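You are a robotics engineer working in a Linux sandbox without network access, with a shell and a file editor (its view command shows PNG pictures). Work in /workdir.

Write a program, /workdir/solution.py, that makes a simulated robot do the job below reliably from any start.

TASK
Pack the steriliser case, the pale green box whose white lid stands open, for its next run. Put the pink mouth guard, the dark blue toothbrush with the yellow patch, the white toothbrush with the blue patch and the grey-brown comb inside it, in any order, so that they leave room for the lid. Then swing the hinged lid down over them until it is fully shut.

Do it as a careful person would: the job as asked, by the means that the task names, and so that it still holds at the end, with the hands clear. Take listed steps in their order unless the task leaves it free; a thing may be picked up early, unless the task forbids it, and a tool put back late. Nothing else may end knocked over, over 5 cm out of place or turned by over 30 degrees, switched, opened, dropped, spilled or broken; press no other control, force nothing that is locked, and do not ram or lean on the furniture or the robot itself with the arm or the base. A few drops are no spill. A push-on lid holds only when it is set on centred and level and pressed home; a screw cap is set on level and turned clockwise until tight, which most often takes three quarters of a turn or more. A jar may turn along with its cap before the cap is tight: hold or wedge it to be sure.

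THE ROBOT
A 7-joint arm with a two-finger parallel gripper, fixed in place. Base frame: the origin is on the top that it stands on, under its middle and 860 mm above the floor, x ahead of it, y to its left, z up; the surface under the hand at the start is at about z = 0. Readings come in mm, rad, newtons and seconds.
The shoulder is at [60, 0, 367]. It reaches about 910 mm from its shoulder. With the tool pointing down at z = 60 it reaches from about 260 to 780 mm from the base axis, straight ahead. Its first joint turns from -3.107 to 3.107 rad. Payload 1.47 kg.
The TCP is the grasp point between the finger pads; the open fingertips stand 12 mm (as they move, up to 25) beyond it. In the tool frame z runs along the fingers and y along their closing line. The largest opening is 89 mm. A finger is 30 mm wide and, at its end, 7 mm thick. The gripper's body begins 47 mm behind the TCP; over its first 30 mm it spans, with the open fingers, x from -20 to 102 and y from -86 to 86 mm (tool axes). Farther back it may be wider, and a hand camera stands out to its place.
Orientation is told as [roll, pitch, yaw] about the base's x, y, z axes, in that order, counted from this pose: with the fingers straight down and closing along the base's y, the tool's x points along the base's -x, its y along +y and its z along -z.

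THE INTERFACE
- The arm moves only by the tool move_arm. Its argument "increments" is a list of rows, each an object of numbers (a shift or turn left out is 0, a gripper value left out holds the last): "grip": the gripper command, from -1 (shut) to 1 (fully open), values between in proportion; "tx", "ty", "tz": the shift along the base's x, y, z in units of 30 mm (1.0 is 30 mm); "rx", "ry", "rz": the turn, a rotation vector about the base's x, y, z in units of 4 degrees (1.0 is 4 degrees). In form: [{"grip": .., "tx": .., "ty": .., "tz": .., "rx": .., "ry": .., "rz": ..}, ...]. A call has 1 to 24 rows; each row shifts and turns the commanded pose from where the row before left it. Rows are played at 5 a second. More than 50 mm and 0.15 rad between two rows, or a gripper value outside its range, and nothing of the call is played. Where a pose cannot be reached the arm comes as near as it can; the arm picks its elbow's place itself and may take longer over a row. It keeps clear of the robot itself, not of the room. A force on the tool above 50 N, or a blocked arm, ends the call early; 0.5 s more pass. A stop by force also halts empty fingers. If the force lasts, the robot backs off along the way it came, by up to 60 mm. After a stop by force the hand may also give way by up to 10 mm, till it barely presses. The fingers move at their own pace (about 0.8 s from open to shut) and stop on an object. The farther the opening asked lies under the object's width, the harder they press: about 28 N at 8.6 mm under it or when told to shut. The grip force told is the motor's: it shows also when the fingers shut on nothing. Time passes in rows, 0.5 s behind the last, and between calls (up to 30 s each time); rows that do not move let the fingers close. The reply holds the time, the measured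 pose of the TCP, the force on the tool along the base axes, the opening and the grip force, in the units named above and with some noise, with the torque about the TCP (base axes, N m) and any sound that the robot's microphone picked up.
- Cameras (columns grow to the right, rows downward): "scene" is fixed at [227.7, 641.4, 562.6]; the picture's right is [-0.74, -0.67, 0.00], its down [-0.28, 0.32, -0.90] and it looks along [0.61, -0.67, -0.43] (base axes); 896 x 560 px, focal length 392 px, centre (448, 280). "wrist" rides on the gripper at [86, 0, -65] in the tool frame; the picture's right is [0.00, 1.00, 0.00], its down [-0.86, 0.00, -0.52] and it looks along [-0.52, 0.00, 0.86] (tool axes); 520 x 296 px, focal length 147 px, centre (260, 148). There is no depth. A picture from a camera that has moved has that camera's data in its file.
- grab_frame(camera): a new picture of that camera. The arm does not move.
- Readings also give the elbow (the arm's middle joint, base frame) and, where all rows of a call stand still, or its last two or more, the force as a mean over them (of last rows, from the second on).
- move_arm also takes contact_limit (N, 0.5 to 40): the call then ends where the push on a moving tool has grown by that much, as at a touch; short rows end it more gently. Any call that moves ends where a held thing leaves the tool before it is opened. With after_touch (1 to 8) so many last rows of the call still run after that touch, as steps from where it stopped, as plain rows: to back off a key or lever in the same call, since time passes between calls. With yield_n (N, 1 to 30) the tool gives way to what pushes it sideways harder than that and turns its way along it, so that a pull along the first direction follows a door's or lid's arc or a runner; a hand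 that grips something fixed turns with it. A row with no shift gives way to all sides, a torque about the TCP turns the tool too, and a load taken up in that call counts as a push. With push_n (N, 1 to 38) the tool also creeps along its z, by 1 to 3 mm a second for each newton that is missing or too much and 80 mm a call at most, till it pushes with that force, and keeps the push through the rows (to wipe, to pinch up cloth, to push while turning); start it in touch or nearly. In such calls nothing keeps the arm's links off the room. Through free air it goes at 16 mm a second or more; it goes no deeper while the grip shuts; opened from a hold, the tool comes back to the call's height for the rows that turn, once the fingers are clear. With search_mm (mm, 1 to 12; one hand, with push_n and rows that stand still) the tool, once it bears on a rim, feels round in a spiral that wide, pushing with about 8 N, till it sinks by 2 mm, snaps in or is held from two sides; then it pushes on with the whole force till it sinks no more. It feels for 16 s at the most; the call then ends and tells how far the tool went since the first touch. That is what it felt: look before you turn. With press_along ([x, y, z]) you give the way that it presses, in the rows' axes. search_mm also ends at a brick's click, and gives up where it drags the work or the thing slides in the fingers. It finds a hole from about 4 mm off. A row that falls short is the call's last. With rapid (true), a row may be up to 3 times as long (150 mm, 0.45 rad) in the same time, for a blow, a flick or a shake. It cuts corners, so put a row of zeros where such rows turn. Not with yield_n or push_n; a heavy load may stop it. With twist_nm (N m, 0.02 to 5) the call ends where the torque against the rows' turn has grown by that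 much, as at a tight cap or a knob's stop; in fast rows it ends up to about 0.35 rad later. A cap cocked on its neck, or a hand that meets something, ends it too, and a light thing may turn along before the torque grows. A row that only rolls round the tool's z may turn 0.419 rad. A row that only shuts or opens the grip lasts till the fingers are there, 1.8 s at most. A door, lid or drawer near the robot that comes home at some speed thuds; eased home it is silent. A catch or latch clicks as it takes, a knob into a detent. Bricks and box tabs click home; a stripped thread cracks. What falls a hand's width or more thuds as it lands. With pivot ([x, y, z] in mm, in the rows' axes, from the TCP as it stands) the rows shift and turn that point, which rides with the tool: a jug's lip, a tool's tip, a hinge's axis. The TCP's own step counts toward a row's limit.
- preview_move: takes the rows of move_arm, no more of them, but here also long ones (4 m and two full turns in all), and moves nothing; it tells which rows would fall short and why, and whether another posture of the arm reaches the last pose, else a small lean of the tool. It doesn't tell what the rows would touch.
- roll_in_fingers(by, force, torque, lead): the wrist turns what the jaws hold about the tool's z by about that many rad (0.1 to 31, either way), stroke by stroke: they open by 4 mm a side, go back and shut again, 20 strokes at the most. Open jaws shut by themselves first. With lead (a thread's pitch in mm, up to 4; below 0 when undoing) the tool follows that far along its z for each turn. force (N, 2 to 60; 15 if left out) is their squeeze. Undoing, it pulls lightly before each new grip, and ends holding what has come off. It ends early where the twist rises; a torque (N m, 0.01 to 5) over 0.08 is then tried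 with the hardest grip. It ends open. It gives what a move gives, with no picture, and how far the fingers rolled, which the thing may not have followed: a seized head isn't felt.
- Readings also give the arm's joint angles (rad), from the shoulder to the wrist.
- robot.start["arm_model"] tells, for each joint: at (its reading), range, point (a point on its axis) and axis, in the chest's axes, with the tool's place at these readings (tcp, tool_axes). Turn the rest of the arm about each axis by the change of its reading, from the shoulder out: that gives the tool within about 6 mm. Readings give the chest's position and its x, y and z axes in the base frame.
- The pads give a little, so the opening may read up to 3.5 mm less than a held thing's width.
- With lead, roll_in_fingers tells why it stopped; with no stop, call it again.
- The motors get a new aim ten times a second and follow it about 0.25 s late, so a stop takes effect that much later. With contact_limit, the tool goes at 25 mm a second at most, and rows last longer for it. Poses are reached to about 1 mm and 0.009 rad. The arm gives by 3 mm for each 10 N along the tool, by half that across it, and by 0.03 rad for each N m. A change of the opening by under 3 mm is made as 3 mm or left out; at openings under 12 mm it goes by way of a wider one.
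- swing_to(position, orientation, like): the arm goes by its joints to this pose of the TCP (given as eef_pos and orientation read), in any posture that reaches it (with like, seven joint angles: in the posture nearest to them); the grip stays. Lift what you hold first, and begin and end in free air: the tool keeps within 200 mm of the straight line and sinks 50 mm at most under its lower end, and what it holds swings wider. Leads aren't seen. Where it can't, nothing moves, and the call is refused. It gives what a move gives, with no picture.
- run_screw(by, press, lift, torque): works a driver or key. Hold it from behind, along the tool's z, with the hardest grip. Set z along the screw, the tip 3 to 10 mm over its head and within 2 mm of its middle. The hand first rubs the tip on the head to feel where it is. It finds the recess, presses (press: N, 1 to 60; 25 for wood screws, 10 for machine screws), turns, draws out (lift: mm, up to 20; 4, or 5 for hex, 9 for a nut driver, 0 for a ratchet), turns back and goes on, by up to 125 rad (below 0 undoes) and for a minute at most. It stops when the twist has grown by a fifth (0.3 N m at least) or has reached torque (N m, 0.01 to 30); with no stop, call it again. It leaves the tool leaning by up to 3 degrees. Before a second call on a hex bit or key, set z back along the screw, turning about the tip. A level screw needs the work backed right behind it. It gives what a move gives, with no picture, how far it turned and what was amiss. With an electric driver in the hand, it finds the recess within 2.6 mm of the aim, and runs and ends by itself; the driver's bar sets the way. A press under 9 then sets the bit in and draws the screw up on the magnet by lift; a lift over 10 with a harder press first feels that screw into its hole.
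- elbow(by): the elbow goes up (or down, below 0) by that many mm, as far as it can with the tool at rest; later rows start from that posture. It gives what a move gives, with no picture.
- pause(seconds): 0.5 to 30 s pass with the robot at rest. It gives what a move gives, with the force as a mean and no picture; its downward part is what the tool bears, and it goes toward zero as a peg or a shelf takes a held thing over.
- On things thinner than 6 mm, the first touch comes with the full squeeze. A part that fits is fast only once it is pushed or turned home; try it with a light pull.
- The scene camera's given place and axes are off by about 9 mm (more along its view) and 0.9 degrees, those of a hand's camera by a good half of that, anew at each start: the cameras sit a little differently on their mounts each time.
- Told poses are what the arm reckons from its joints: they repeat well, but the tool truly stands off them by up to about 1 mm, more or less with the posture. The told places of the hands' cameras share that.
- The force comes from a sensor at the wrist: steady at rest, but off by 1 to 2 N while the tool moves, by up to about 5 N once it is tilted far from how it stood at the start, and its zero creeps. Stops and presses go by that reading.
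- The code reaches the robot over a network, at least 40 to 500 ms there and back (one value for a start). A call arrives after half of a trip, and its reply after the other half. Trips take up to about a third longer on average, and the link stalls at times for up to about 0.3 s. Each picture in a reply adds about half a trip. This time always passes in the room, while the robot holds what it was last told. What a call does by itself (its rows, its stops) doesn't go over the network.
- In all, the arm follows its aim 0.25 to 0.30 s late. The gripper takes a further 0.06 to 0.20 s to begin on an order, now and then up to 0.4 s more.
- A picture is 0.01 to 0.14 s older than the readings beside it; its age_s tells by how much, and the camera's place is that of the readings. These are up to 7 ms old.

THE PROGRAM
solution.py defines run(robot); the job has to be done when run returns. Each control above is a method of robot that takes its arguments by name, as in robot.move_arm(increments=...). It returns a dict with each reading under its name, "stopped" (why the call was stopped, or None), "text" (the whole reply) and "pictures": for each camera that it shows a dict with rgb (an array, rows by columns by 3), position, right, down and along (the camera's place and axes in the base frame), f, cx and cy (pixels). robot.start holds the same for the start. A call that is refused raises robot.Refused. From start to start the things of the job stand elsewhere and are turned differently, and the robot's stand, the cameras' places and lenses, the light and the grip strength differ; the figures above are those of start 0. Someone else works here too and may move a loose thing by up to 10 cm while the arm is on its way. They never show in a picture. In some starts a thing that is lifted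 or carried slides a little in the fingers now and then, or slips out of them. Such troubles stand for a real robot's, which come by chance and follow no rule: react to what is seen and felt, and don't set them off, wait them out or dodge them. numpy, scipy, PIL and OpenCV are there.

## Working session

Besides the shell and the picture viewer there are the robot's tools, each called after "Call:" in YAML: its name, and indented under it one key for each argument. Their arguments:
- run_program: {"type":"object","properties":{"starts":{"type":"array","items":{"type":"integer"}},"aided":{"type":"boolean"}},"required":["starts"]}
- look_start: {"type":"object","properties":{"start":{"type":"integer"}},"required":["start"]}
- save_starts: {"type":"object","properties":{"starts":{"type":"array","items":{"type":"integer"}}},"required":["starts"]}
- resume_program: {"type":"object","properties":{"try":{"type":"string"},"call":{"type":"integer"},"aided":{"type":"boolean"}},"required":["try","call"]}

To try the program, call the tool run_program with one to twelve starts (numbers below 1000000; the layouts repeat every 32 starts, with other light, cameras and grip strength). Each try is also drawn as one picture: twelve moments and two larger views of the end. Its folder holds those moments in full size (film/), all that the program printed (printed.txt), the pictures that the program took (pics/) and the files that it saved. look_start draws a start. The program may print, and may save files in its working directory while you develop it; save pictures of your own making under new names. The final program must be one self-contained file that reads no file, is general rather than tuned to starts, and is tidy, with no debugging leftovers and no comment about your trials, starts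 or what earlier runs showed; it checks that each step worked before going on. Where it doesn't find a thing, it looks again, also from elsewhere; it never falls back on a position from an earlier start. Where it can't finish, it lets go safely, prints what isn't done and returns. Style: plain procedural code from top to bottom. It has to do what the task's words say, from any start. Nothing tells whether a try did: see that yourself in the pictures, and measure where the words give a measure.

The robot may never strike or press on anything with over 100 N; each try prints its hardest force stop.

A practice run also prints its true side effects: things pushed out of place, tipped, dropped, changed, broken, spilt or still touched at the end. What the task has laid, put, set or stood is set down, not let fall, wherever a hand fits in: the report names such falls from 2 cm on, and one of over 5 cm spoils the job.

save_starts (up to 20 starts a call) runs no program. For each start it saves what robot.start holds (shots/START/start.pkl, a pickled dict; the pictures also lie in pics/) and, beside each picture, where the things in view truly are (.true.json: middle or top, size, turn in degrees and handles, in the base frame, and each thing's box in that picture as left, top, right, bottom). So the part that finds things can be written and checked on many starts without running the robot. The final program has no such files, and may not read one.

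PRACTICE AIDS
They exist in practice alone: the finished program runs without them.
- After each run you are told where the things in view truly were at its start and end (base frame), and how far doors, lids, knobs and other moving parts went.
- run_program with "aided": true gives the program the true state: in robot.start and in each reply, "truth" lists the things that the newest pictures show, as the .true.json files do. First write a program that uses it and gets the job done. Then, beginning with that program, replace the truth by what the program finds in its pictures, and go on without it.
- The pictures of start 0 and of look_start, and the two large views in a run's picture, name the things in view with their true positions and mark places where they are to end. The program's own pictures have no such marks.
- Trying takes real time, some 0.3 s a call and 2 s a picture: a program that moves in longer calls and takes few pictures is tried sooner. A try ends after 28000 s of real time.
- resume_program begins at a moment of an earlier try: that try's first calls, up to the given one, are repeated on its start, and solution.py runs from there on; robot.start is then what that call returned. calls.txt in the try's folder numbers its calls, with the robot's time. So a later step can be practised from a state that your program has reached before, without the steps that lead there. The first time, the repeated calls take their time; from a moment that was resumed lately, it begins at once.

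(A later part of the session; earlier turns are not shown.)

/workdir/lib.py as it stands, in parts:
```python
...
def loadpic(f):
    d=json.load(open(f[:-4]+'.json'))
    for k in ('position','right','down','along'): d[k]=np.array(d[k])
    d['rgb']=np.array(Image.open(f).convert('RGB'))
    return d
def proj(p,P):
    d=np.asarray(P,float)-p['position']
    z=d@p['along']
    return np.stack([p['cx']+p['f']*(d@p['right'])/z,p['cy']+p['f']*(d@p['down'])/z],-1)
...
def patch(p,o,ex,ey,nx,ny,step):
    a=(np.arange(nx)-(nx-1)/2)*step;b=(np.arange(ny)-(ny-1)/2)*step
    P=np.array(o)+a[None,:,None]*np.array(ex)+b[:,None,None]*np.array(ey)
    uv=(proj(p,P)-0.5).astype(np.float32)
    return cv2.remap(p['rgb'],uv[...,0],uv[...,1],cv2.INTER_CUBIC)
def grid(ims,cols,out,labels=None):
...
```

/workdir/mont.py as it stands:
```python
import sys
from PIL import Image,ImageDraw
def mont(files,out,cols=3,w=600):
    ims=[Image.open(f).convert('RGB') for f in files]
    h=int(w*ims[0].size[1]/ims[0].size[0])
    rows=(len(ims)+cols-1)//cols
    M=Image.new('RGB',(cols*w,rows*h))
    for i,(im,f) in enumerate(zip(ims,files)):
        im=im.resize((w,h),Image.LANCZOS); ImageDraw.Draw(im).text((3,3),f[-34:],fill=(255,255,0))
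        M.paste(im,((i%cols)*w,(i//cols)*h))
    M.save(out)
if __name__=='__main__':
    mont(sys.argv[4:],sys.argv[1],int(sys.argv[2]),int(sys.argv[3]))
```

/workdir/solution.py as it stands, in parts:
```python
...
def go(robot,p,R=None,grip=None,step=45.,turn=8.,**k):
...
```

```bash
cd /workdir; grep -E '^(go|STOP|front|back|[0-9]+ \[)' runs/004_start4/printed.txt | sed -E 's/ w ([0-9.]+) \[.*\] t/ w \1 t/; s/STOP.*/STOP/' | cut -c1-330 | head -64; ls runs/004_start4/pics/*.png | tr '\n' ' ' | sed 's#runs/004_start4/pics/##g'; python3 mont.py v/a.jpg 3 660 $(ls runs/004_start4/pics/*wrist.png | tail -n +2 | head -12)
```

```text
go [314.  92.  50.] [313.2, 91.5, 49.9] [0.001, 0.0, -3.14] F [-0.7, -0.8, -0.6] w 88.8 t 6.6
go [542. -49.  50.] [541.2, -49.1, 48.9] [-0.002, -0.002, -3.14] F [-0.2, 0.1, -0.8] w 88.8 t 8.8
go [509.  13.  50.] [509.3, 12.7, 51.1] [0.004, 0.004, 3.14] F [0.0, -0.3, -0.5] w 88.8 t 10.3
go [704.  53.  50.] [703.8, 53.6, 49.9] [0.002, -0.005, 3.14] F [0.1, -0.2, -0.5] w 88.8 t 12.3
go [560 100  50] [560.3, 99.9, 50.4] [-0.002, 0.005, 3.14] F [0.4, -0.2, -0.7] w 0.0 t 14.2
STOP
go [560 100  15] [560.3, 99.9, 24.3] [-0.002, 0.001, 3.14] F [-0.1, -0.5, 0.0] w 0.0 t 19.5
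go [560 100  35] [560.2, 100.1, 34.8] [0.003, -0.003, 3.14] F [0.2, -0.1, -0.5] w 19.9 t 21.1
STOP
go [560 100   5] [560.2, 100.0, 25.3] [0.003, -0.003, 3.14] F [0.1, -0.5, -0.1] w 19.9 t 24.4
go [560 100  35] [559.4, 100.5, 34.8] [-0.004, 0.002, -3.135] F [-0.1, -0.1, -0.6] w 39.9 t 25.9
STOP
go [560 100   5] [560.1, 100.0, 24.3] [-0.002, 0.002, -3.135] F [-0.2, -0.4, 0.6] w 39.9 t 29.3
go [560 100  35] [559.8, 100.1, 34.4] [-0.002, 0.002, 3.14] F [0.5, -0.3, -0.6] w 60.1 t 30.9
STOP
go [560 100   5] [559.8, 100.0, 21.2] [0.003, -0.004, 3.14] F [0.1, -0.7, 0.4] w 60.1 t 34.5
go [560 100  35] [560.0, 99.9, 34.8] [-0.003, 0.002, 3.14] F [0.0, -0.3, -0.7] w 74.8 t 36.1
STOP
go [560 100   5] [560.0, 99.8, 17.4] [-0.001, 0.0, 3.14] F [0.2, -0.2, 0.3] w 74.8 t 40.1
go [560 100  35] [559.9, 100.4, 34.7] [-0.001, 0.002, 3.14] F [0.2, -0.4, -0.5] w 88.8 t 41.7
STOP
go [560 100   5] [560.6, 101.2, 12.3] [0.004, -0.005, -3.133] F [0.1, -0.3, 0.1] w 88.8 t 46.3
go [560 100 270] [558.7, 99.1, 269.7] [-0.001, -0.003, 3.142] F [0.2, 0.1, -0.2] w 88.8 t 48.2
go [ 456. -197.  270.] [457.9, -196.2, 269.5] [-0.005, 0.005, -2.044] F [0.1, -0.2, -0.3] w 88.8 t 51.4
go [ 425. -237.  170.] [423.8, -237.4, 170.4] [0.0, 0.0, -2.046] F [0.5, -0.1, -0.4] w 88.8 t 53.1
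go [ 425. -237.  100.] [424.5, -237.8, 99.8] [0.0, 0.0, -2.044] F [0.5, -0.2, -0.1] w 88.8 t 55.5
go [ 465. -201.  110.] [465.7, -201.0, 109.7] [0.001, -0.001, -2.037] F [0.2, -0.6, -0.5] w 0.0 t 57.5
STOP
go [ 465. -201.   20.] [465.8, -201.5, 42.2] [0.0, -0.002, -2.046] F [0.0, -0.5, -0.1] w 0.0 t 65.2
go [ 465. -201.   45.] [464.4, -200.6, 45.4] [0.0, -0.002, -2.037] F [0.1, -0.3, -0.3] w 19.9 t 67.4
STOP
go [ 421. -179.   45.] [452.4, -194.9, 45.6] [0.0, -0.002, -2.037] F [0.3, -0.5, -0.5] w 19.9 t 69.9
front -24.285035469577732 [0.08, 0.04, 0.0] [{'name': 'UV steriliser', 'centre': [473.0, -206.0, 35.0], 'size': [230.0, 130.0, 70.0], 'yaw': -117.0, 'tilt': 0, 'foot_top_z': [0.0, 70.0]}]
STOP
go [ 510. -224.   45.] [478.8, -207.8, 45.1] [0.002, -0.002, -2.045] F [0.2, -0.2, -0.5] w 19.9 t 74.4
back 5.094014215635365 [0.03, 0.03, 0.0] [{'name': 'UV steriliser', 'centre': [474.0, -206.0, 35.0], 'size': [230.0, 130.0, 70.0], 'yaw': -117.0, 'tilt': 0, 'foot_top_z': [0.0, 70.0]}] [{'name': 'UV steriliser lid', 'centre': [553.0, -247.0, 143.0], 'handles': [[570.0, -256.0, 210.0]], 'moves': 'turns', 'axis': [0.46, 0.89, 0.0]
go [ 465. -201.   45.] [464.9, -202.0, 45.3] [0.002, -0.002, -2.045] F [0.2, -0.3, -0.7] w 0.0 t 75.7
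go [ 465. -201.  270.] [464.8, -201.9, 270.4] [0.003, 0.007, -2.037] F [0.4, -0.4, -0.5] w 0.0 t 77.4
go [ 585. -263.  270.] [585.4, -262.4, 268.5] [-0.007, -0.002, -2.046] F [0.3, -0.2, -0.7] w 0.0 t 79.2
go [ 585. -263.  215.] [585.5, -263.4, 216.3] [-0.002, -0.002, -2.037] F [0.7, 0.2, 0.3] w 0.0 t 80.3
go [ 561. -250.  211.] [561.2, -249.8, 209.9] [0.0, -0.001, -2.044] F [0.3, -0.2, -0.4] w 0.0 t 82.3
100 [] [(93.6, [540.0, -240.0, 146.0], [[545.0, -243.0, 215.0]])]
go [ 543. -241.  213.] [543.7, -241.8, 212.7] [0.0, -0.002, -2.045] F [0.2, -0.5, -0.4] w 0.0 t 84.2
90 [] [(85.5, [531.0, -236.0, 147.0], [[527.0, -234.0, 216.0]])]
go [ 526. -232.  212.] [525.8, -232.0, 211.8] [0.002, 0.007, -2.037] F [0.5, -0.6, -0.4] w 0.0 t 86.3
80 [] [(76.2, [521.0, -230.0, 145.0], [[507.0, -223.0, 213.0]])]
go [ 508. -223.  207.] [508.1, -223.3, 207.4] [0.0, -0.002, -2.046] F [0.1, -0.4, -0.2] w 0.0 t 88.3
70 [] [(66.8, [510.0, -225.0, 142.0], [[487.0, -213.0, 206.0]])]
go [ 492. -215.  200.] [492.0, -215.4, 199.0] [0.0, -0.002, -2.046] F [0.1, -0.3, -0.4] w 0.0 t 90.2
60 [] [(57.6, [501.0, -220.0, 137.0], [[468.0, -203.0, 196.0]])]
go [ 477. -207.  189.] [476.7, -206.9, 189.1] [0.0, -0.002, -2.037] F [0.0, -0.6, -0.7] w 0.0 t 92.3
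50 [] [(48.5, [492.0, -216.0, 130.0], [[452.0, -195.0, 183.0]])]
go [ 464. -201.  175.] [464.1, -201.7, 175.0] [0.0, -0.002, -2.037] F [0.4, -0.5, -0.3] w 0.0 t 94.4
40 ['heard: thud'] [(-0.0, [468.0, -203.0, 76.0], [[406.0, -172.0, 77.0]])]
go [ 453. -195.  159.] [452.7, -194.4, 158.9] [0.002, 0.007, -2.046] F [0.5, -0.3, -0.5] w 0.0 t 96.4
30 [] [(-0.0, [468.0, -203.0, 76.0], [[406.0, -172.0, 77.0]])]
go [ 445. -191.  141.] [445.2, -191.3, 141.3] [-0.002, -0.002, -2.045] F [0.0, -0.4, -0.2] w 0.0 t 98.3
20 [] [(-0.0, [468.0, -203.0, 76.0], [[406.0, -172.0, 77.0]])]
go [ 440. -188.  122.] [439.2, -188.2, 121.2] [-0.002, -0.002, -2.04] F [0.1, -0.6, -0.4] w 0.0 t 100.4
10 [] [(-0.0, [468.0, -203.0, 76.0], [[406.0, -172.0, 77.0]])]
go [ 438. -188.  112.] [438.2, -188.0, 112.0] [-0.002, -0.002, -2.037] F [0.6, -0.3, -0.1] w 0.0 t 101.9
5 [] [(-0.0, [468.0, -203.0, 76.0], [[406.0, -172.0, 77.0]])]
go [ 437. -187.  102.] [438.2, -187.4, 105.4] [0.008, 0.002, -2.047] F [-1.7, 0.4, 6.8] w 0.0 t 103.6
0 [] [(-0.0, [468.0, -203.0, 76.0], [[406.0, -172.0, 77.0]])]
000_scene.png 000_wrist.png 002_wrist.png 003_scene.png 005_wrist.png 007_wrist.png 010_wrist.png 012_wrist.png 040_wrist.png 042_wrist.png 044_wrist.png 048_wrist.png 051_wrist.png 052_scene.png 055_wrist.png 058_wrist.png 065_scene.png 067_scene.png 069_scene.png 071_scene.png 073_scene.png 075_scene.png 077_scene.png 079_scene.png 081_scene.png 083_scene.png 085_scene.png 087_scene.png 090_wrist.png 091_scene.png 
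```

View /workdir/v/a.jpg

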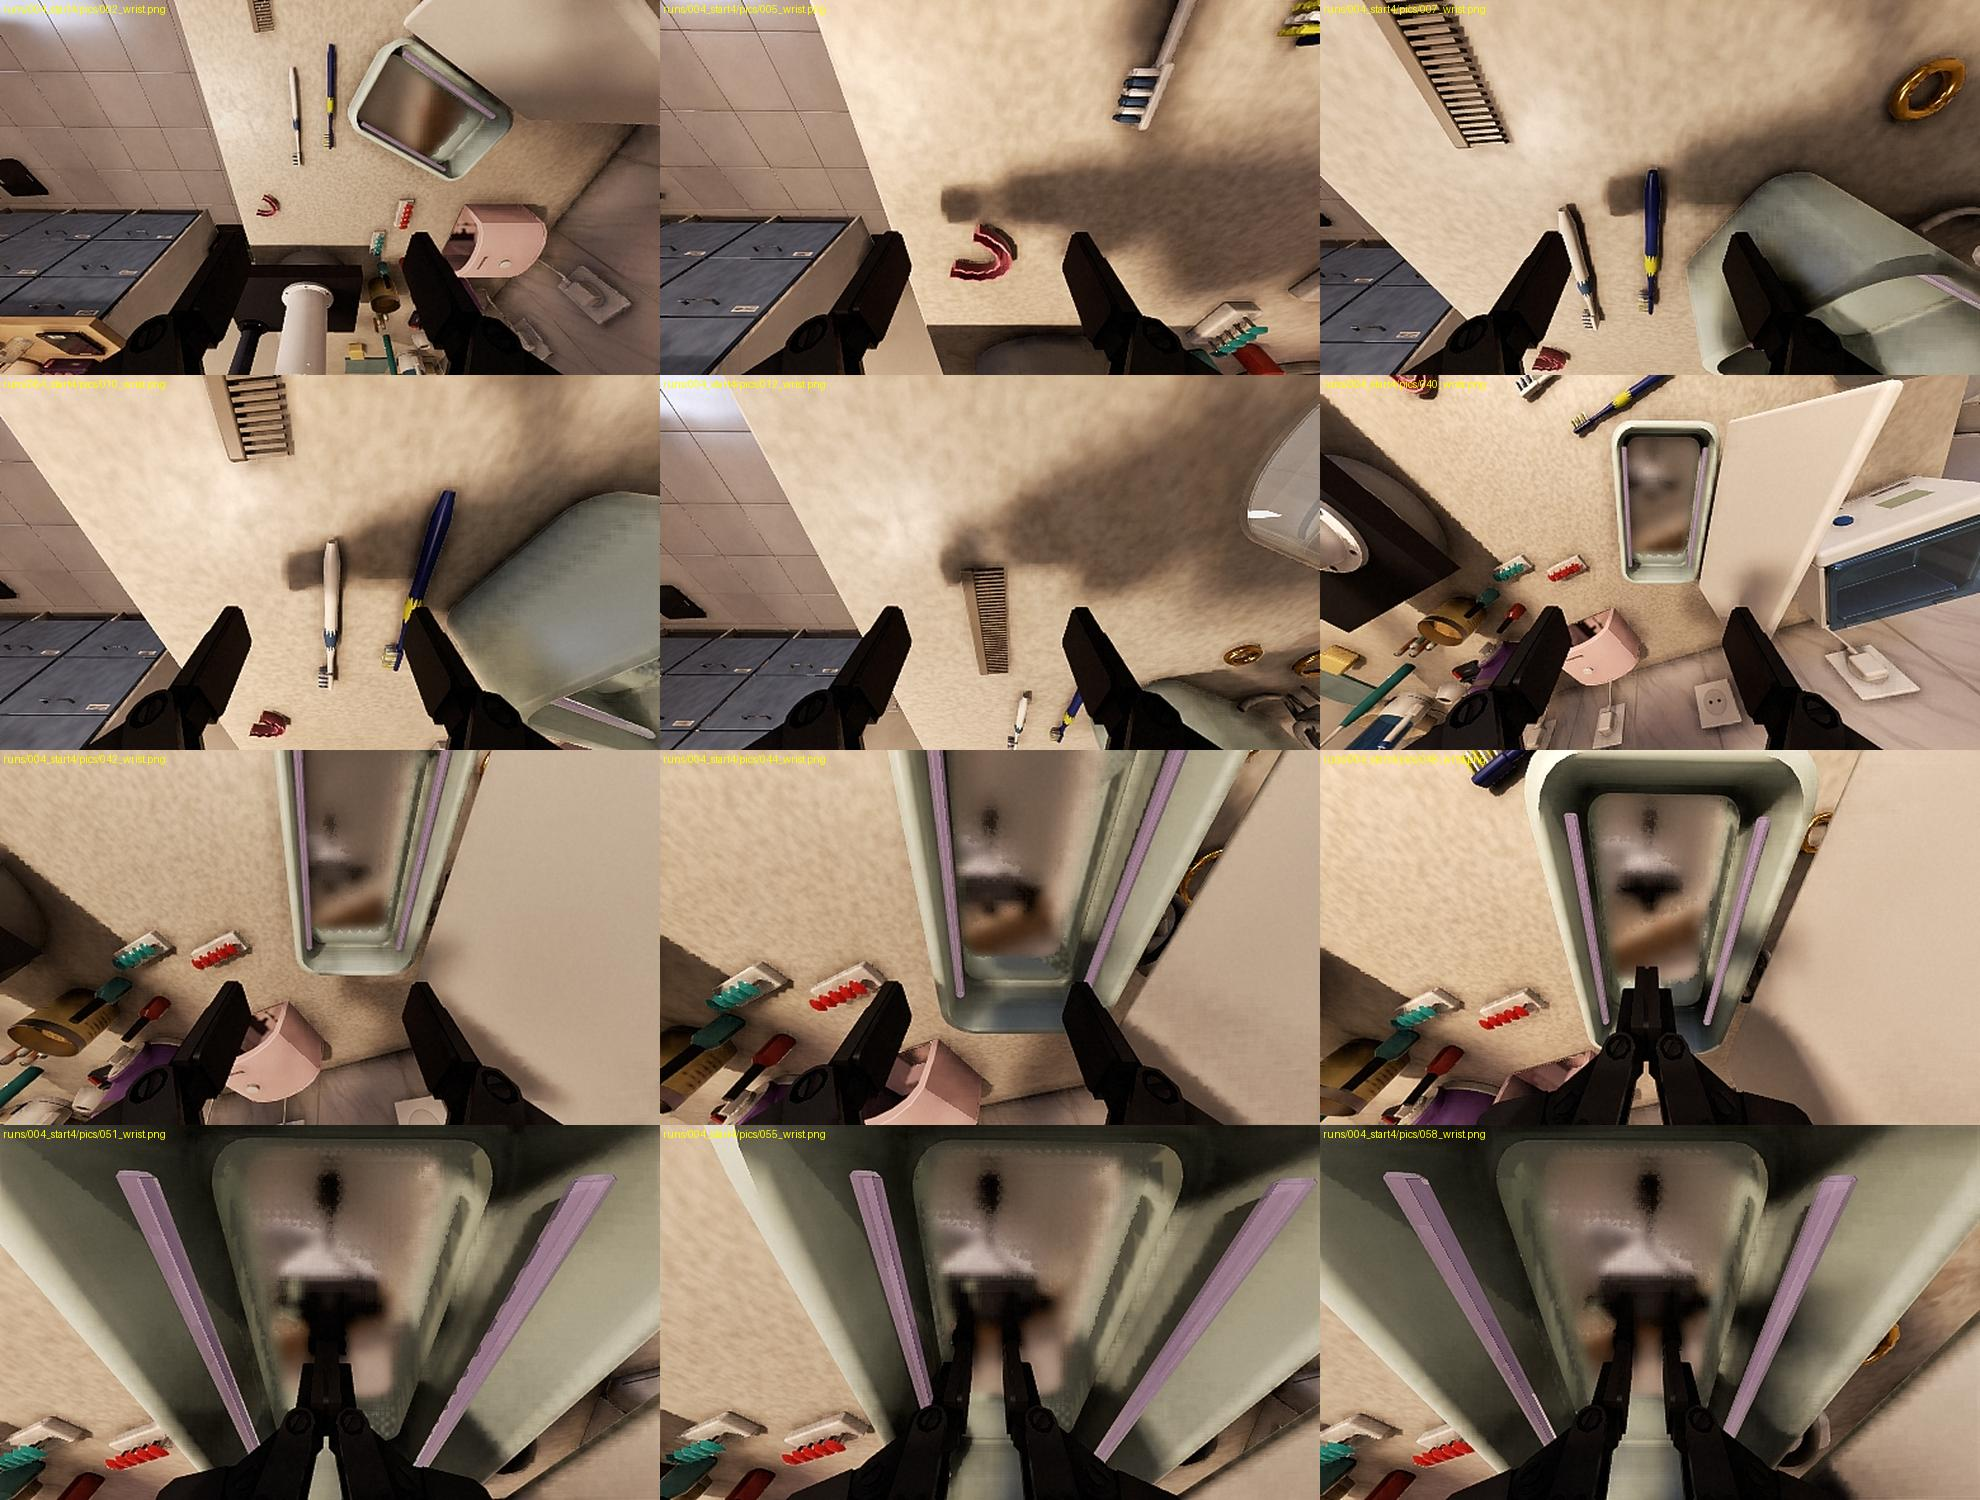

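```bash
cd /workdir
python3 - <<'E'
from lib import *
d='runs/004_start4/pics/'
ims=[]
def P(f,c,yaw,z,nx=760,ny=260,st=.25):
    a=np.radians(yaw);return patch(loadpic(d+f+'_wrist.png'),[c[0],c[1],z],[np.cos(a),np.sin(a),0],[np.sin(a),-np.cos(a),0],nx,ny,st)
ims=[P('005',(264,92),153,10),P('010',(459,13),-2,6),P('010',(492,-49),-2,6),P('012',(654,53),5,6),P('007',(654,53),5,6),P('002',(459,13),-2,6)]
for im in ims:
    for k in range(-9,10): cv2.line(im,(380+40*k,0),(380+40*k,12),(0,0,255))
    for k in range(-3,4): cv2.line(im,(0,130+40*k),(12,130+40*k),(0,0,255))
    cv2.circle(im,(380,130),2,(0,255,0))
grid(ims,2,'v/a.jpg')
p=loadpic(d+'091_scene.png');u=proj(p,[475,-207,50]).astype(int)
q=loadpic(d+'052_scene.png')
grid([cv2.resize(p['rgb'][u[1]-80:u[1]+68,u[0]-100:u[0]+100],None,fx=3,fy=3,interpolation=cv2.INTER_CUBIC),cv2.resize(q['rgb'][u[1]-80:u[1]+68,u[0]-100:u[0]+100],None,fx=3,fy=3,interpolation=cv2.INTER_CUBIC),loadpic(d+'090_wrist.png')['rgb']],3,'v/b.jpg')
E
```

```text
(no output)
```

View /workdir/v/a.jpg

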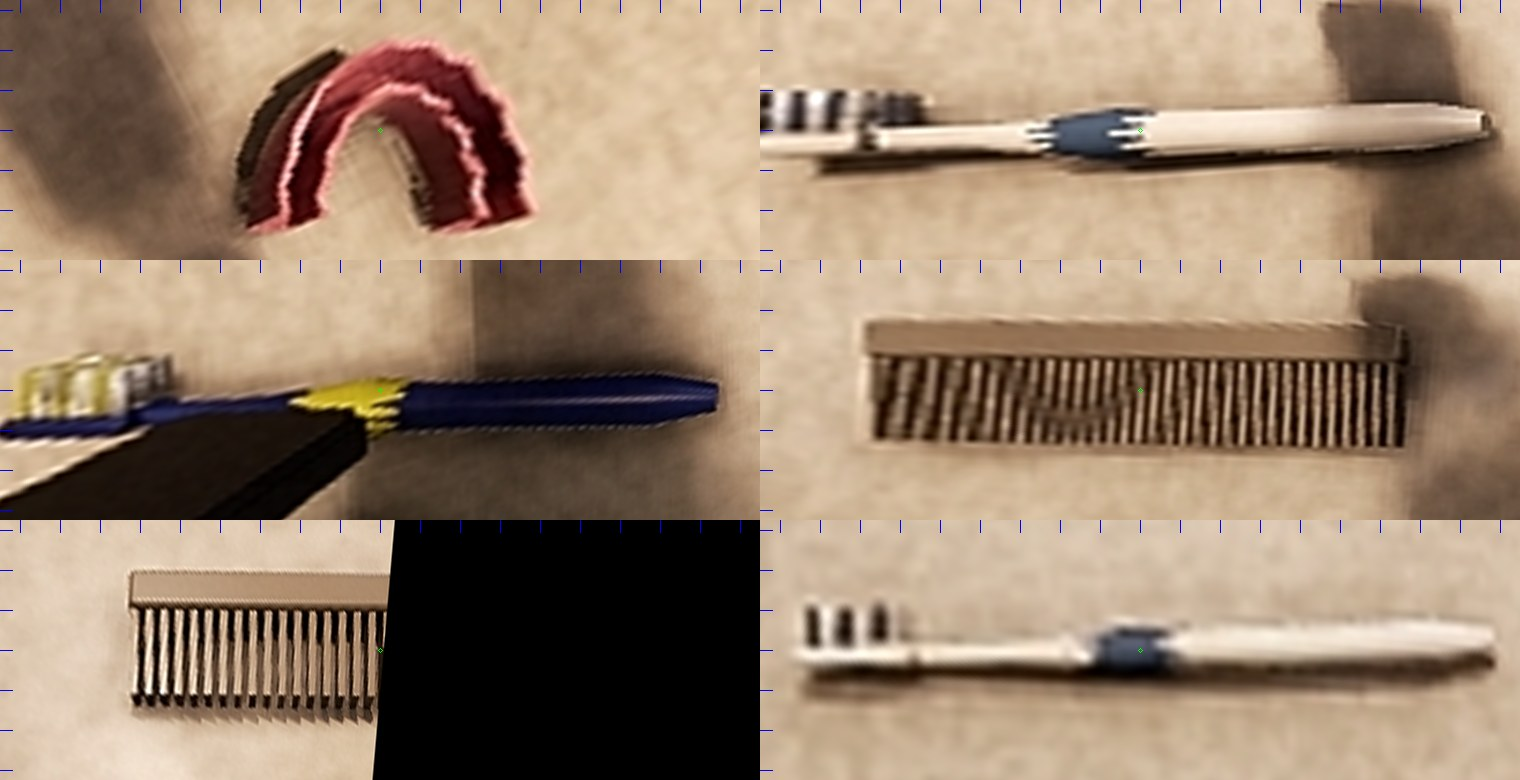

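View /workdir/v/b.jpg

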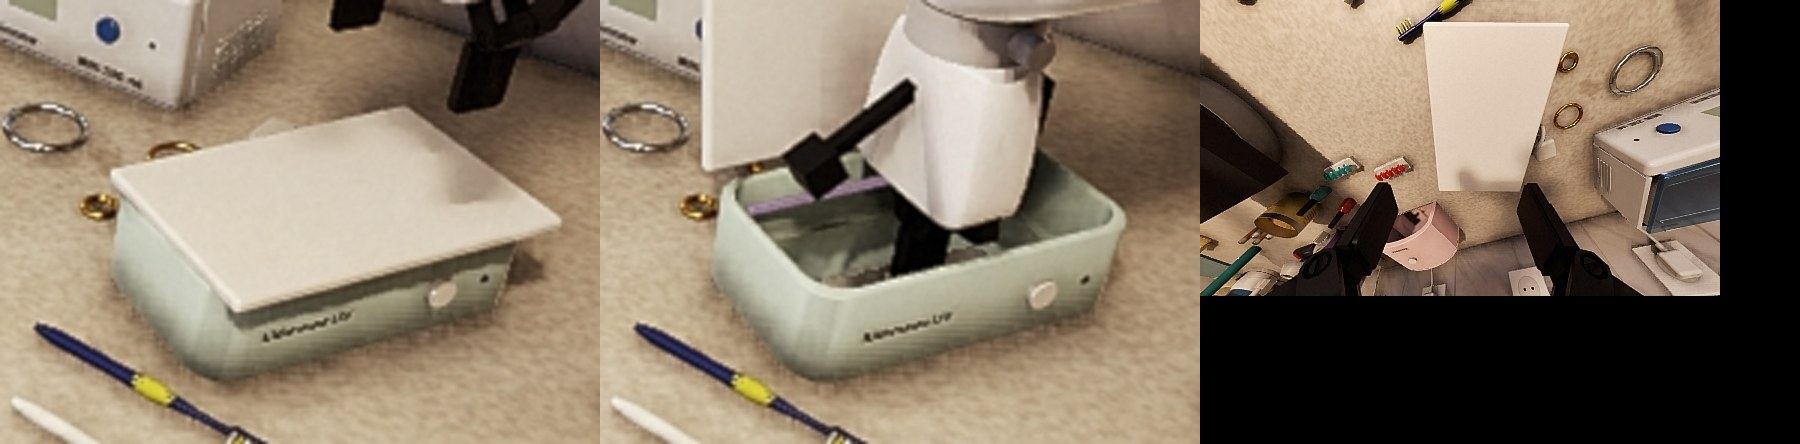

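```bash
cd /workdir; df -h . | tail -1; mkdir -p src; cat > src/a_head.py <<'E'
"""Pack the steriliser case with the comb, two toothbrushes and the mouth guard, then shut its lid.

Lengths are in mm and angles in rad. A pose is (position, 3x3 axes) in the base frame.
"""
import itertools

import cv2
import numpy as np
from scipy.spatial.transform import Rotation

DEG = np.pi / 180
UP = np.array([0., 0., 1.])

# The case, in its own frame: origin under its middle, x along it, y toward the hinge.
CASE_HALF = np.array([115., 65.])
RIM_Z, FLOOR_Z, WALL = 70., 18., 6.
HINGE = np.array([0., 67., 73.])
LID_REACH, LID_THICK = 143., 7.

# The things in packing order: half sizes along their own x and y, height, and place in the case.
THINGS = {
    "comb": {"half": (65, 15), "height": 6, "slot": (-15, -10)},
    "blue toothbrush": {"half": (83, 6), "height": 12, "slot": (0, 19)},
    "white toothbrush": {"half": (86, 6), "height": 12, "slot": (0, -12)},
    "mouth guard": {"half": (30, 21), "height": 12, "slot": (25, 0)},
}

TRAVEL_Z = 262.  # the empty hand passes over the open lid
CARRY_Z = 185.   # what it holds passes over the things that stand about
OPEN = 89.


class Unfinished(Exception):
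    """The job can't be taken any further."""


# ---------------------------------------------------------------- geometry

def turn(axis, angle):
    return Rotation.from_euler(axis, angle).as_matrix()


def wrap(angle):
    return (angle + np.pi) % (2 * np.pi) - np.pi


def place_points(pose, points):
    return pose[0] + np.asarray(points, float) @ pose[1].T


def local_points(pose, points):
    return (np.asarray(points, float) - pose[0]) @ pose[1]


def tool_axes(heading, pitch=0., roll=0.):
    """Fingers down with the camera toward heading; pitch raises the camera, roll raises one finger."""
    return turn("z", heading) @ np.diag([1., -1., -1.]) @ turn("y", pitch) @ turn("x", roll)


def at_height(pose, z):
    return np.array([pose[0][0], pose[0][1], z]), pose[1]


def backed_off(pose, z):
    """The pose drawn back along the fingers to the height z."""
    return pose[0] + pose[1][:, 2] * (z - pose[0][2]) / pose[1][2, 2], pose[1]


def lid_pose(case):
    """The lid's frame: origin on the hinge, its underside in the plane z = 0, its free edge toward -y."""
    return place_points(case["pose"], HINGE), case["pose"][1] @ turn("x", -case["lid"])


E
cat > src/b_arm.py <<'E'
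# ---------------------------------------------------------------- moving the arm

def measured_pose(reply):
    return np.array(reply["eef_pos"], float), turn("xyz", reply["orientation"]) @ tool_axes(np.pi)


def bearing(job, point):
    """The direction of a point from the arm's first axis."""
    return np.arctan2(point[1] - job["shoulder"][1], point[0] - job["shoulder"][0])


def twist_of(job, pose):
    """How far the camera is turned from facing away from the robot; the last joint ends near half a turn."""
    level = Rotation.from_rotvec(-lean_of(pose)).apply(pose[1][:, 0])
    return wrap(np.arctan2(level[1], level[0]) - bearing(job, pose[0]))


def lean_of(pose):
    axis = np.cross(-UP, pose[1][:, 2])
    size = max(np.linalg.norm(axis), 1e-9)
    return axis / size * np.arcsin(min(size, 1.))


def between(job, start, goal, step, swing=7.5 * DEG):
    """Poses on the line from start to goal, turning the way that keeps the last joint in its range."""
    leans = [lean_of(pose) for pose in (start, goal)]
    headings = [bearing(job, pose[0]) + twist_of(job, pose) for pose in (start, goal)]
    angle = np.hypot(headings[1] - headings[0], 1.3 * np.linalg.norm(leans[1] - leans[0]))
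    count = int(max(np.linalg.norm(goal[0] - start[0]) / step, angle / swing)) + 1
    return [(start[0] + s * (goal[0] - start[0]),
             Rotation.from_rotvec(leans[0] + s * (leans[1] - leans[0])).as_matrix()
             @ tool_axes(headings[0] + s * (headings[1] - headings[0])))
            for s in np.arange(1, count + 1) / count]


def path_through(job, goals, step, swing=7.5 * DEG):
    poses = [job["aim"]]
    for goal in goals:
        poses += between(job, poses[-1], goal, step, swing)
    return poses


def rows_along(poses):
    rows = []
    for before, after in zip(poses, poses[1:]):
        spin = Rotation.from_matrix(after[1] @ before[1].T).as_rotvec()
        values = np.concatenate([(after[0] - before[0]) / 30, spin / (4 * DEG)])
        rows.append(dict(zip(("tx", "ty", "tz", "rx", "ry", "rz"), map(float, values))))
    return rows


def move(job, goals, step=40., opening=None, **limits):
    """Go through the goals. True if the arm got there, False if something stopped it."""
    poses = path_through(job, goals, step)
    rows = rows_along(poses)
    if opening is not None:
        rows[0]["grip"] = 2 * opening / OPEN - 1
    for first in range(0, len(rows), 24):
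        job["reply"] = job["robot"].move_arm(increments=rows[first:first + 24], **limits)
        job["aim"] = poses[min(first + 24, len(rows))]
        reached = measured_pose(job["reply"])
        trace(job, poses)
        if job["reply"]["stopped"] or np.linalg.norm(reached[0] - job["aim"][0]) > 8:
            job["aim"] = reached
            return False
    return True


def set_grip(job, opening):
    """Drive the jaws to an opening and tell where they came to rest."""
    job["reply"] = job["robot"].move_arm(increments=[{"grip": 2 * min(opening, OPEN) / OPEN - 1}] * 2)
    trace(job, None)
    return job["reply"]["width"]


def can_follow(job, goals):
    """Ask the robot whether its joints and its own body allow this way."""
    rows = rows_along(path_through(job, goals, 130., 30 * DEG))
    try:
        reply = job["robot"].preview_move(increments=rows)
    except job["robot"].Refused:
        return False
    if reply["would fall short"]: print("   preview:", reply["text"][:150])  # DEV
    return not reply["would fall short"]


def unfold(job, pose):
    """Swing to a pose in the plain posture: elbow up and the whole arm in one upright plane."""
    angles = Rotation.from_matrix(pose[1] @ tool_axes(np.pi).T).as_euler("xyz")
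    like = [float(bearing(job, pose[0])), -0.2, 0., 2.1, 0., 1.3, float(-twist_of(job, pose))]
    try:
        job["reply"] = job["robot"].swing_to(position=pose[0].tolist(), orientation=angles.tolist(), like=like)
    except job["robot"].Refused:
        return False
    job["aim"] = pose
    trace(job, None)
    return not job["reply"]["stopped"]


# ---------------------------------------------------------------- room for the hand

def tip_reach(opening):
    """How far the fingertips stand beyond the TCP."""
    return np.interp(opening, [0, 20, 40, 60, 75, 89], [24.6, 25.2, 24.3, 21.2, 17.4, 12.3])


def box_points(low, high, spacing):
    spans = [np.linspace(a, b, int(np.ceil((b - a) / spacing)) + 1) for a, b in zip(low, high)]
    points = np.array(list(itertools.product(*spans)))
    return points[((points == low) | (points == high)).any(axis=1)]


def hand_points(opening, spacing=16.):
    """Points on the fingers, the gripper's body, its camera and the wrist, in the tool's frame."""
    tip, gap = tip_reach(opening), opening / 2
    knuckle = np.interp(opening, [0, 20, 40, 89], [57, 65, 72, 86])
    finger = [((-15, gap, tip - 15), (15, gap + 7, tip)),
              ((-15, gap, tip - 40), (15, gap + 14, tip - 15)),
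              ((-15, gap, tip - 62), (15, gap + 24, tip - 40)),
              ((-15, gap + 24, -70), (15, knuckle - 10, tip - 62)),
              ((-15, knuckle - 10, -70), (15, knuckle, tip - 70))]
    body = [((-20, -55, -80), (20, 55, -47)), ((-36, -52, -150), (36, 52, -80)),
            ((-58, -20, -130), (-36, 20, -85)), ((68, -15, -105), (102, 15, -57)),
            ((-40, -40, -250), (40, 40, -150))]
    side = np.vstack([box_points(low, high, spacing) for low, high in finger])
    return np.vstack([side, side * [1, -1, 1]] + [box_points(low, high, 1.6 * spacing) for low, high in body])


def case_boxes(case):
    """The case's walls, its two lamp tubes and its lid, each as (pose, low corner, high corner)."""
    x, y = CASE_HALF
    parts = [((-x, -y, 0), (x, WALL - y, RIM_Z)), ((-x, y - WALL, 0), (x, y, RIM_Z)),
             ((-x, -y, 0), (WALL - x, y, RIM_Z)), ((x - WALL, -y, 0), (x, y, RIM_Z)),
             ((-90, -y, 48), (90, -48, 58)), ((-90, 48, 48), (90, y, 58)),
             ((33, -y - 8, 24), (57, -y, 46))]
    lid = (lid_pose(case), (-x, -LID_REACH, 0), (x, 0, LID_THICK))
    return [(case["pose"], low, high) for low, high in parts] + [lid]


def thing_box(name, pose):
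    x, y = THINGS[name]["half"]
    return pose, (-x, -y, 0), (x, y, THINGS[name]["height"])


def stand_box():
    """The plate that the arm is bolted to."""
    return (np.zeros(3), np.eye(3)), (-165, -140, 75), (138, 225, 100)


def clearance(points, boxes):
    """The least distance from the points to the boxes, below 0 where a point is inside one."""
    least = np.inf
    for pose, low, high in boxes:
        local = local_points(pose, points)
        outside = np.maximum(np.array(low) - local, local - np.array(high))
        distance = np.linalg.norm(np.maximum(outside, 0), axis=-1) + np.minimum(outside.max(axis=-1), 0)
        least = np.minimum(least, distance.min(axis=-1))
    return least


def awkwardness(job, pose):
    """A cost that grows as the arm nears full stretch, folds up tight or runs out of wrist turn."""
    angle = bearing(job, pose[0])
    outward, along = np.array([np.cos(angle), np.sin(angle), 0.]), pose[1][:, 2]
    across = outward - along * (outward @ along)
    wrist = pose[0] - 247 * along - 76 * across / np.linalg.norm(across) - job["shoulder"]
    return (max(0., np.linalg.norm(wrist) - 618) + 0.6 * max(0., 165 - wrist @ outward)
            + 0.5 * max(0., abs(twist_of(job, pose)) / DEG - 135) + abs(twist_of(job, pose)))


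E
cat > src/c_truth.py <<'E'
# ---------------------------------------------------------------- truth stand-in

def take(job, camera):
    reply = job["robot"].grab_frame(camera=camera)
    record(job, camera, reply)
    return reply

def learn(job, reply):
    for t in reply["truth"]:
        c = np.array(t["centre"], float)
        if t["name"] == "toothbrush":
            name = "white toothbrush" if t["size"][2] > 170 else "blue toothbrush"
            R = turn("z", (t["yaw"] + 92) * DEG)
            job["seen"][name] = (c - 6 * UP - 2 * R[:, 1], R)
        elif t["name"] in THINGS:
            job["seen"][t["name"]] = (c - THINGS[t["name"]]["height"] / 2 * UP, turn("z", t["yaw"] * DEG))
        elif t["name"] == "UV steriliser":
            job["body"] = t
        elif t["name"] == "UV steriliser lid":
            job["lidt"] = t
    if "body" in job and "lidt" in job:
        x = -np.array(job["lidt"]["axis"]); R = turn("z", job["body"]["yaw"] * DEG) @ turn("y", -x[2])
        job["case"] = {"pose": (np.array(job["body"]["centre"]) - 35 * R[:, 2], R), "lid": job["lidt"]["now"] * DEG}

def survey_pose(job, angle):
    out = np.array([np.cos(angle), np.sin(angle), 0.])
    return job["shoulder"] * [1, 1, 0] + 400 * out + 290 * UP, tool_axes(angle, 31 * DEG)

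def survey(job):
    learn(job, job["robot"].start)
    a0 = bearing(job, job["aim"][0])
    if not unfold(job, survey_pose(job, a0)): raise Unfinished("swing")
    for a in sorted((-50 * DEG, 0., 50 * DEG), reverse=bool(a0 < 0)):
        move(job, [survey_pose(job, a)])
        learn(job, take(job, "wrist"))
        if abs(a - a0) > 50 * DEG and a: learn(job, take(job, "scene"))

def check_case(job):
    learn(job, take(job, "wrist")); return True

def check_thing(job, name):
    learn(job, take(job, "wrist")); return True

def find_again(job, name):
    move(job, [at_height(job["aim"], TRAVEL_Z)], opening=OPEN)
    learn(job, take(job, "scene")); learn(job, take(job, "wrist"))


E
cat > src/dev.py <<'E'
import pickle as _pk
_LOG = []
def record(job, camera, reply):
    r = job["reply"]
    _LOG.append({"camera": camera, "truth": reply.get("truth"), "eef_pos": r["eef_pos"], "orientation": r["orientation"], "width": r["width"], "clock": r["clock"], "stage": job.get("stage")})
    _pk.dump(_LOG, open("looks.pkl", "wb"))
def trace(job, poses):
    r = job["reply"]
    extra = [l for l in r["text"].split("\n") if l.startswith("heard")]
    print("   t%.0f %s p%s e%.1f w%.1f F%s q%s %s %s" % (r["clock"], job.get("stage"), np.round(r["eef_pos"]).astype(int).tolist(), np.linalg.norm(job["aim"][0] - r["eef_pos"]), r["width"], r["contact_force"], np.round(r["joint angles"], 1).tolist(), extra or "", "STOP " + r["stopped"][:90] if r["stopped"] else ""))
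E
cat > src/d_task.py <<'E'
# ---------------------------------------------------------------- picking a thing up

def grip_options(name):
    """Ways to hold a thing, in its frame: (point, heading of the tool, width held, room to open, cost)."""
    options = []
    if name == "mouth guard":
        # Its outline is half an ellipse: one jaw takes the end of a leg, the other the far side of the arch.
        half, depth = THINGS[name]["half"][0], 2 * THINGS[name]["half"][1]
        for angle in np.arange(-60, 61, 15) * DEG:
            line = np.array([np.cos(angle), np.sin(angle)]) * (1 if angle >= 0 else -1)
            arch = line * [half ** 2, depth ** 2] / np.linalg.norm(line * [half, depth])
            end = np.array([-half * np.sign(line[0]), 0])
            width = (arch - end) @ line
            options.append(((arch + end) / 2 - [0, depth / 2], angle + np.pi / 2, width, width + 17,
                            0.4 * max(0., abs(angle) / DEG - 30) + 0.1 * max(0., 30 - abs(angle) / DEG)))
        return options
    width = 2 * THINGS[name]["half"][1]
    balance, shifts = (0, (0, -20, 20, -40, 40)) if name == "comb" else (12, (0, 15, 30, 45))
    for shift, skew in itertools.product(shifts, np.array([0, -15, 15, -30, 30]) * DEG):
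        room = width / np.cos(skew) + 30 * np.tan(abs(skew)) + 18
        options.append((np.array([balance + shift, 0.]), skew, width, room, 0.25 * abs(shift) + 0.6 * abs(skew) / DEG))
    return options


def plan_grasp(job, name):
    """The best way to take a thing that leaves room for the hand and that the arm can follow."""
    pose = job["seen"][name]
    yaw = np.arctan2(pose[1][1, 0], pose[1][0, 0])
    fixed = case_boxes(job["case"]) + [stand_box()]
    loose = [thing_box(other, place) for other, place in job["seen"].items() if other != name]
    rolls = (0, -3, 3) if name != "blue toothbrush" and name != "white toothbrush" else (0, -6, 6, -12, 12)
    choices = []
    for point, heading, width, room, cost in grip_options(name):
        hand = hand_points(room)
        for flip, pitch, roll in itertools.product((0, np.pi), (0, -8, 8, -16, 16, -24, 24, -32, 32), rolls):
            axes = tool_axes(yaw + heading + flip, pitch * DEG, roll * DEG)
            lift = 1. + 15 * abs(axes[2, 0]) + (room / 2 + 7) * abs(axes[2, 1])
            tips = place_points(pose, [*point, 0]) + lift * UP
            grasp = (tips - tip_reach(width) * axes[:, 2], axes)
            total = cost + 0.3 * abs(pitch) + abs(roll) * width / 20 + awkwardness(job, grasp)
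            total += sum(30 for failed in job["failed"] if np.linalg.norm(failed[0] - grasp[0]) < 25
                         and failed[1][:, 0] @ axes[:, 0] > 0.9)
            choices.append({"pose": grasp, "width": width, "room": room, "hand": hand, "cost": total, "dev": (point, round(heading / DEG), round(flip), pitch, roll)})
    choices.sort(key=lambda choice: choice["cost"])
    clear = []
    for choice in choices:
        points = place_points(choice["pose"], choice["hand"])
        gap = clearance(points, fixed)
        if gap > 1:
            choice["cost"] += 2.5 * max(0., 12 - gap) + 3 * max(0., 5 - clearance(points, loose))
            clear.append(choice)
        if len(clear) == 300:
            break
    for choice in sorted(clear, key=lambda choice: choice["cost"])[:40]:
        if can_follow(job, way_to_hover(job, choice["pose"]) + [choice["pose"]]):
            print("  grasp", name, choice["dev"], round(choice["cost"], 1), "twist", round(twist_of(job, choice["pose"]) / DEG))  # DEV
            return choice
    return None


def way_to_hover(job, grasp):
    """The way to a pose a hand's width above a grasp: straight if that is near, else over everything."""
    hover = backed_off(grasp, grasp[0][2] + 85)
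    if np.linalg.norm(hover[0] - job["aim"][0]) < 30 and hover[1][:, 0] @ job["aim"][1][:, 0] > 0.9:
        return [hover]
    return [at_height(job["aim"], max(TRAVEL_Z, job["aim"][0][2])), backed_off(grasp, TRAVEL_Z), hover]


def pick_up(job, name):
    """Look closely, grasp and lift. Gives how the thing sits in the hand, or None."""
    for _ in range(4):
        job["stage"] = "hover " + name  # DEV
        grasp = plan_grasp(job, name)
        if grasp is None:
            return None
        before = job["seen"][name]
        move(job, way_to_hover(job, grasp["pose"]), opening=OPEN)
        if not check_thing(job, name):
            return None
        if np.linalg.norm(job["seen"][name][0] - before[0]) < 4:
            break
    else:
        return None
    job["stage"] = "grasp " + name  # DEV
    pose = grasp["pose"]
    arrived = (move(job, [backed_off(pose, pose[0][2] + 30)], 25., grasp["room"])
               and move(job, [pose], 3., contact_limit=5))
    if arrived:
        width = set_grip(job, 0)
        held = local_points(measured_pose(job["reply"]), job["seen"][name][0]), pose[1].T @ job["seen"][name][1]
        if abs(width - grasp["width"]) < 7 and move(job, [backed_off(pose, pose[0][2] + 40)], 10.):
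            return {"pose": held, "width": width, "up": pose[1][2]}
    job["failed"].append(pose)
    set_grip(job, grasp["room"])
    move(job, [backed_off(job["aim"], pose[0][2] + 85)], 20.)
    return None


# ---------------------------------------------------------------- laying it in the case

def plan_release(job, name, held):
    """The pose, in the case's frame, that lays the thing nearest its place with room for the hand."""
    origin = (np.zeros(3), np.eye(3))
    boxes = case_boxes({"pose": origin, "lid": job["case"]["lid"]})
    hand = hand_points(held["width"] + 8)
    body = place_points(held["pose"], box_points(*thing_box(name, origin)[1:], 200.))
    headings = np.arange(-120, -59, 15) if name == "mouth guard" else (0, 180)
    shifts = np.array(list(itertools.product(np.arange(-30., 31, 10), np.arange(-30., 31, 3), [0.])))
    level = np.arcsin(held["up"][0])
    best = (np.inf, None)
    for heading, share, roll in itertools.product(headings, (1, 0.6, 0.3), (0, -8, 8, -15, 15)):
        axes = tool_axes(heading * DEG, share * level, roll * DEG)
        corners = body @ axes.T
        spot = np.array([*THINGS[name]["slot"], 0.]) - corners.mean(axis=0)
        spot[2] = FLOOR_Z - min(corners[:, 2].min(), (hand @ axes.T)[:, 2].min())
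        spots = spot + shifts
        gap = clearance(spots[:, None] + hand @ axes.T, boxes)
        margin = ([105, 47] - np.abs(spots[:, None] + corners)[..., :2]).min(axis=(1, 2))
        drop = spot[2] + corners[:, 2].mean() - FLOOR_Z
        cost = np.linalg.norm(shifts, axis=1) + 4 * np.maximum(0, 8 - gap) + 4 * np.maximum(0, 8 - margin)
        cost += drop + 0.2 * abs(roll) + awkwardness(job, in_case(job, (spot, axes)))
        if cost.min() < best[0]:
            best = (cost.min(), (spots[cost.argmin()], axes))
            dev = (heading, round(share * level / DEG), roll, spots[cost.argmin()].round(), gap[cost.argmin()].round(1), margin[cost.argmin()].round(1), round(drop))  # DEV
    print("  release", name, dev)  # DEV
    return best[1]


def in_case(job, pose):
    return place_points(job["case"]["pose"], pose[0]), job["case"]["pose"][1] @ pose[1]


def way_to_case(job, name, held, goal):
    """The way for a loaded hand to a pose over the case, raised as far as it takes to pass the lid."""
    load = np.vstack([hand_points(held["width"]), place_points(held["pose"], box_points(*thing_box(name, None)[1:], 12.))])
    for z in (CARRY_Z, TRAVEL_Z + 10):
        goals = [backed_off(job["aim"], z), at_height(goal, z), goal]
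        points = np.array([place_points(pose, load) for pose in path_through(job, goals, 15.)])
        if clearance(points, case_boxes(job["case"])[-1:]).min() > 12:
            break
    return goals


def lay_in(job, name, held):
    """Carry the thing over the case, lower it till it touches and let go. True if that was done."""
    release = plan_release(job, name, held)
    over = (np.array([release[0][0], -25., 150.]), release[1])
    job["stage"] = "carry " + name  # DEV
    for _ in range(3):
        goal = in_case(job, over)
        if not move(job, way_to_case(job, name, held, goal), 25.) or not check_case(job):
            return False
        if np.linalg.norm(in_case(job, over)[0] - goal[0]) < 10:
            break
    job["stage"] = "lower " + name  # DEV
    z = release[0][2]
    if not move(job, [in_case(job, at_height(release, z + 75))], 20.):
        return False
    if move(job, [in_case(job, at_height(release, z + 28))], 5., contact_limit=4):
        move(job, [in_case(job, at_height(release, z - 5))], 1.5, contact_limit=2.5)
    height = local_points(job["case"]["pose"], job["reply"]["eef_pos"])[2] - z
    print("  height", name, round(height, 1), job["reply"]["torque"])  # DEV
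    if job["reply"]["width"] < held["width"] - 5:
        return False
    if height > 27:
        raise Unfinished("stopped high")
    set_grip(job, held["width"] + 9)
    move(job, [in_case(job, at_height(release, z + 75))], 15.)
    move(job, [in_case(job, over)], opening=OPEN)
    job["stage"] = "laid " + name  # DEV
    check_case(job)
    return True


# ---------------------------------------------------------------- shutting the lid

def jaws_round_lid(angle, heading, along):
    """The pose, in the case's frame, in which the lid's free edge leans on the inside of the front finger."""
    lean = max(0., 30 * DEG - angle)
    axes = turn("x", lean) @ tool_axes(heading)
    edge = HINGE + turn("x", -angle) @ [along, -LID_REACH, 0]
    return edge + turn("x", lean) @ [0, 25., tip_reach(50.) - 14], axes


def shut_lid(job):
    job["stage"] = "lid"  # DEV
    heading = min((0., np.pi), key=lambda h: sum(awkwardness(job, in_case(job, jaws_round_lid(a, h, 0.))) for a in (0, 1.6)))
    start = jaws_round_lid(job["case"]["lid"] - 8 * DEG, heading, 0.)
    move(job, [at_height(job["aim"], TRAVEL_Z), at_height(in_case(job, (np.array([0., 0., 0.]), start[1])), TRAVEL_Z)], opening=50.)
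    check_case(job)
    first = job["case"]["lid"] - 8 * DEG
    start = in_case(job, jaws_round_lid(first, heading, 0.))
    move(job, [at_height(start, TRAVEL_Z)])
    move(job, [start], 4., contact_limit=4)
    arc = [in_case(job, jaws_round_lid(a, heading, 0.)) for a in np.linspace(first, -1 * DEG, 48)[1:]]
    move(job, arc, contact_limit=8)
    end = jaws_round_lid(-1 * DEG, heading, 0.)
    move(job, [in_case(job, (end[0] + [0, -14, 3], end[1]))], 3., contact_limit=8)
    move(job, [in_case(job, (end[0] + [0, -25, 40], end[1])), in_case(job, (np.array([0, -40., 135.]), tool_axes(heading)))], 15.)
    set_grip(job, 0)
    move(job, [in_case(job, (np.array([0, -40., 98.]), tool_axes(heading)))], 1.6, contact_limit=4)
    print("  lid top", local_points(job["case"]["pose"], job["reply"]["eef_pos"])[2] - tip_reach(0))  # DEV
    move(job, [at_height(job["aim"], 220.)], opening=OPEN)
    job["stage"] = "end"  # DEV
    check_case(job)


def run(robot):
    job = {"robot": robot, "reply": robot.start, "aim": measured_pose(robot.start), "seen": {}, "failed": [],
           "shoulder": np.add(robot.start["chest position"], robot.start["arm_model"]["point"][1])}
    job["stage"] = "survey"
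    survey(job)
    job["stage"] = "case"
    over = min((in_case(job, (np.array([0., -10., TRAVEL_Z]), tool_axes(h))) for h in (0, np.pi)), key=lambda p: awkwardness(job, p))
    move(job, [over]); check_case(job)
    for name in THINGS:
        for _ in range(4):
            held = pick_up(job, name)
            if held and lay_in(job, name, held):
                break
            print("  RETRY", name)
            job["stage"] = "lost " + name
            find_again(job, name)
            if np.all(np.abs(local_points(job["case"]["pose"], job["seen"][name][0])[:2]) < CASE_HALF): break
    shut_lid(job)
E
cat src/a_head.py src/dev.py src/b_arm.py src/c_truth.py src/d_task.py > solution.py; python3 -c "import solution"
```

```text
/dev/vda        252G  1.5G   80G   2% /
```

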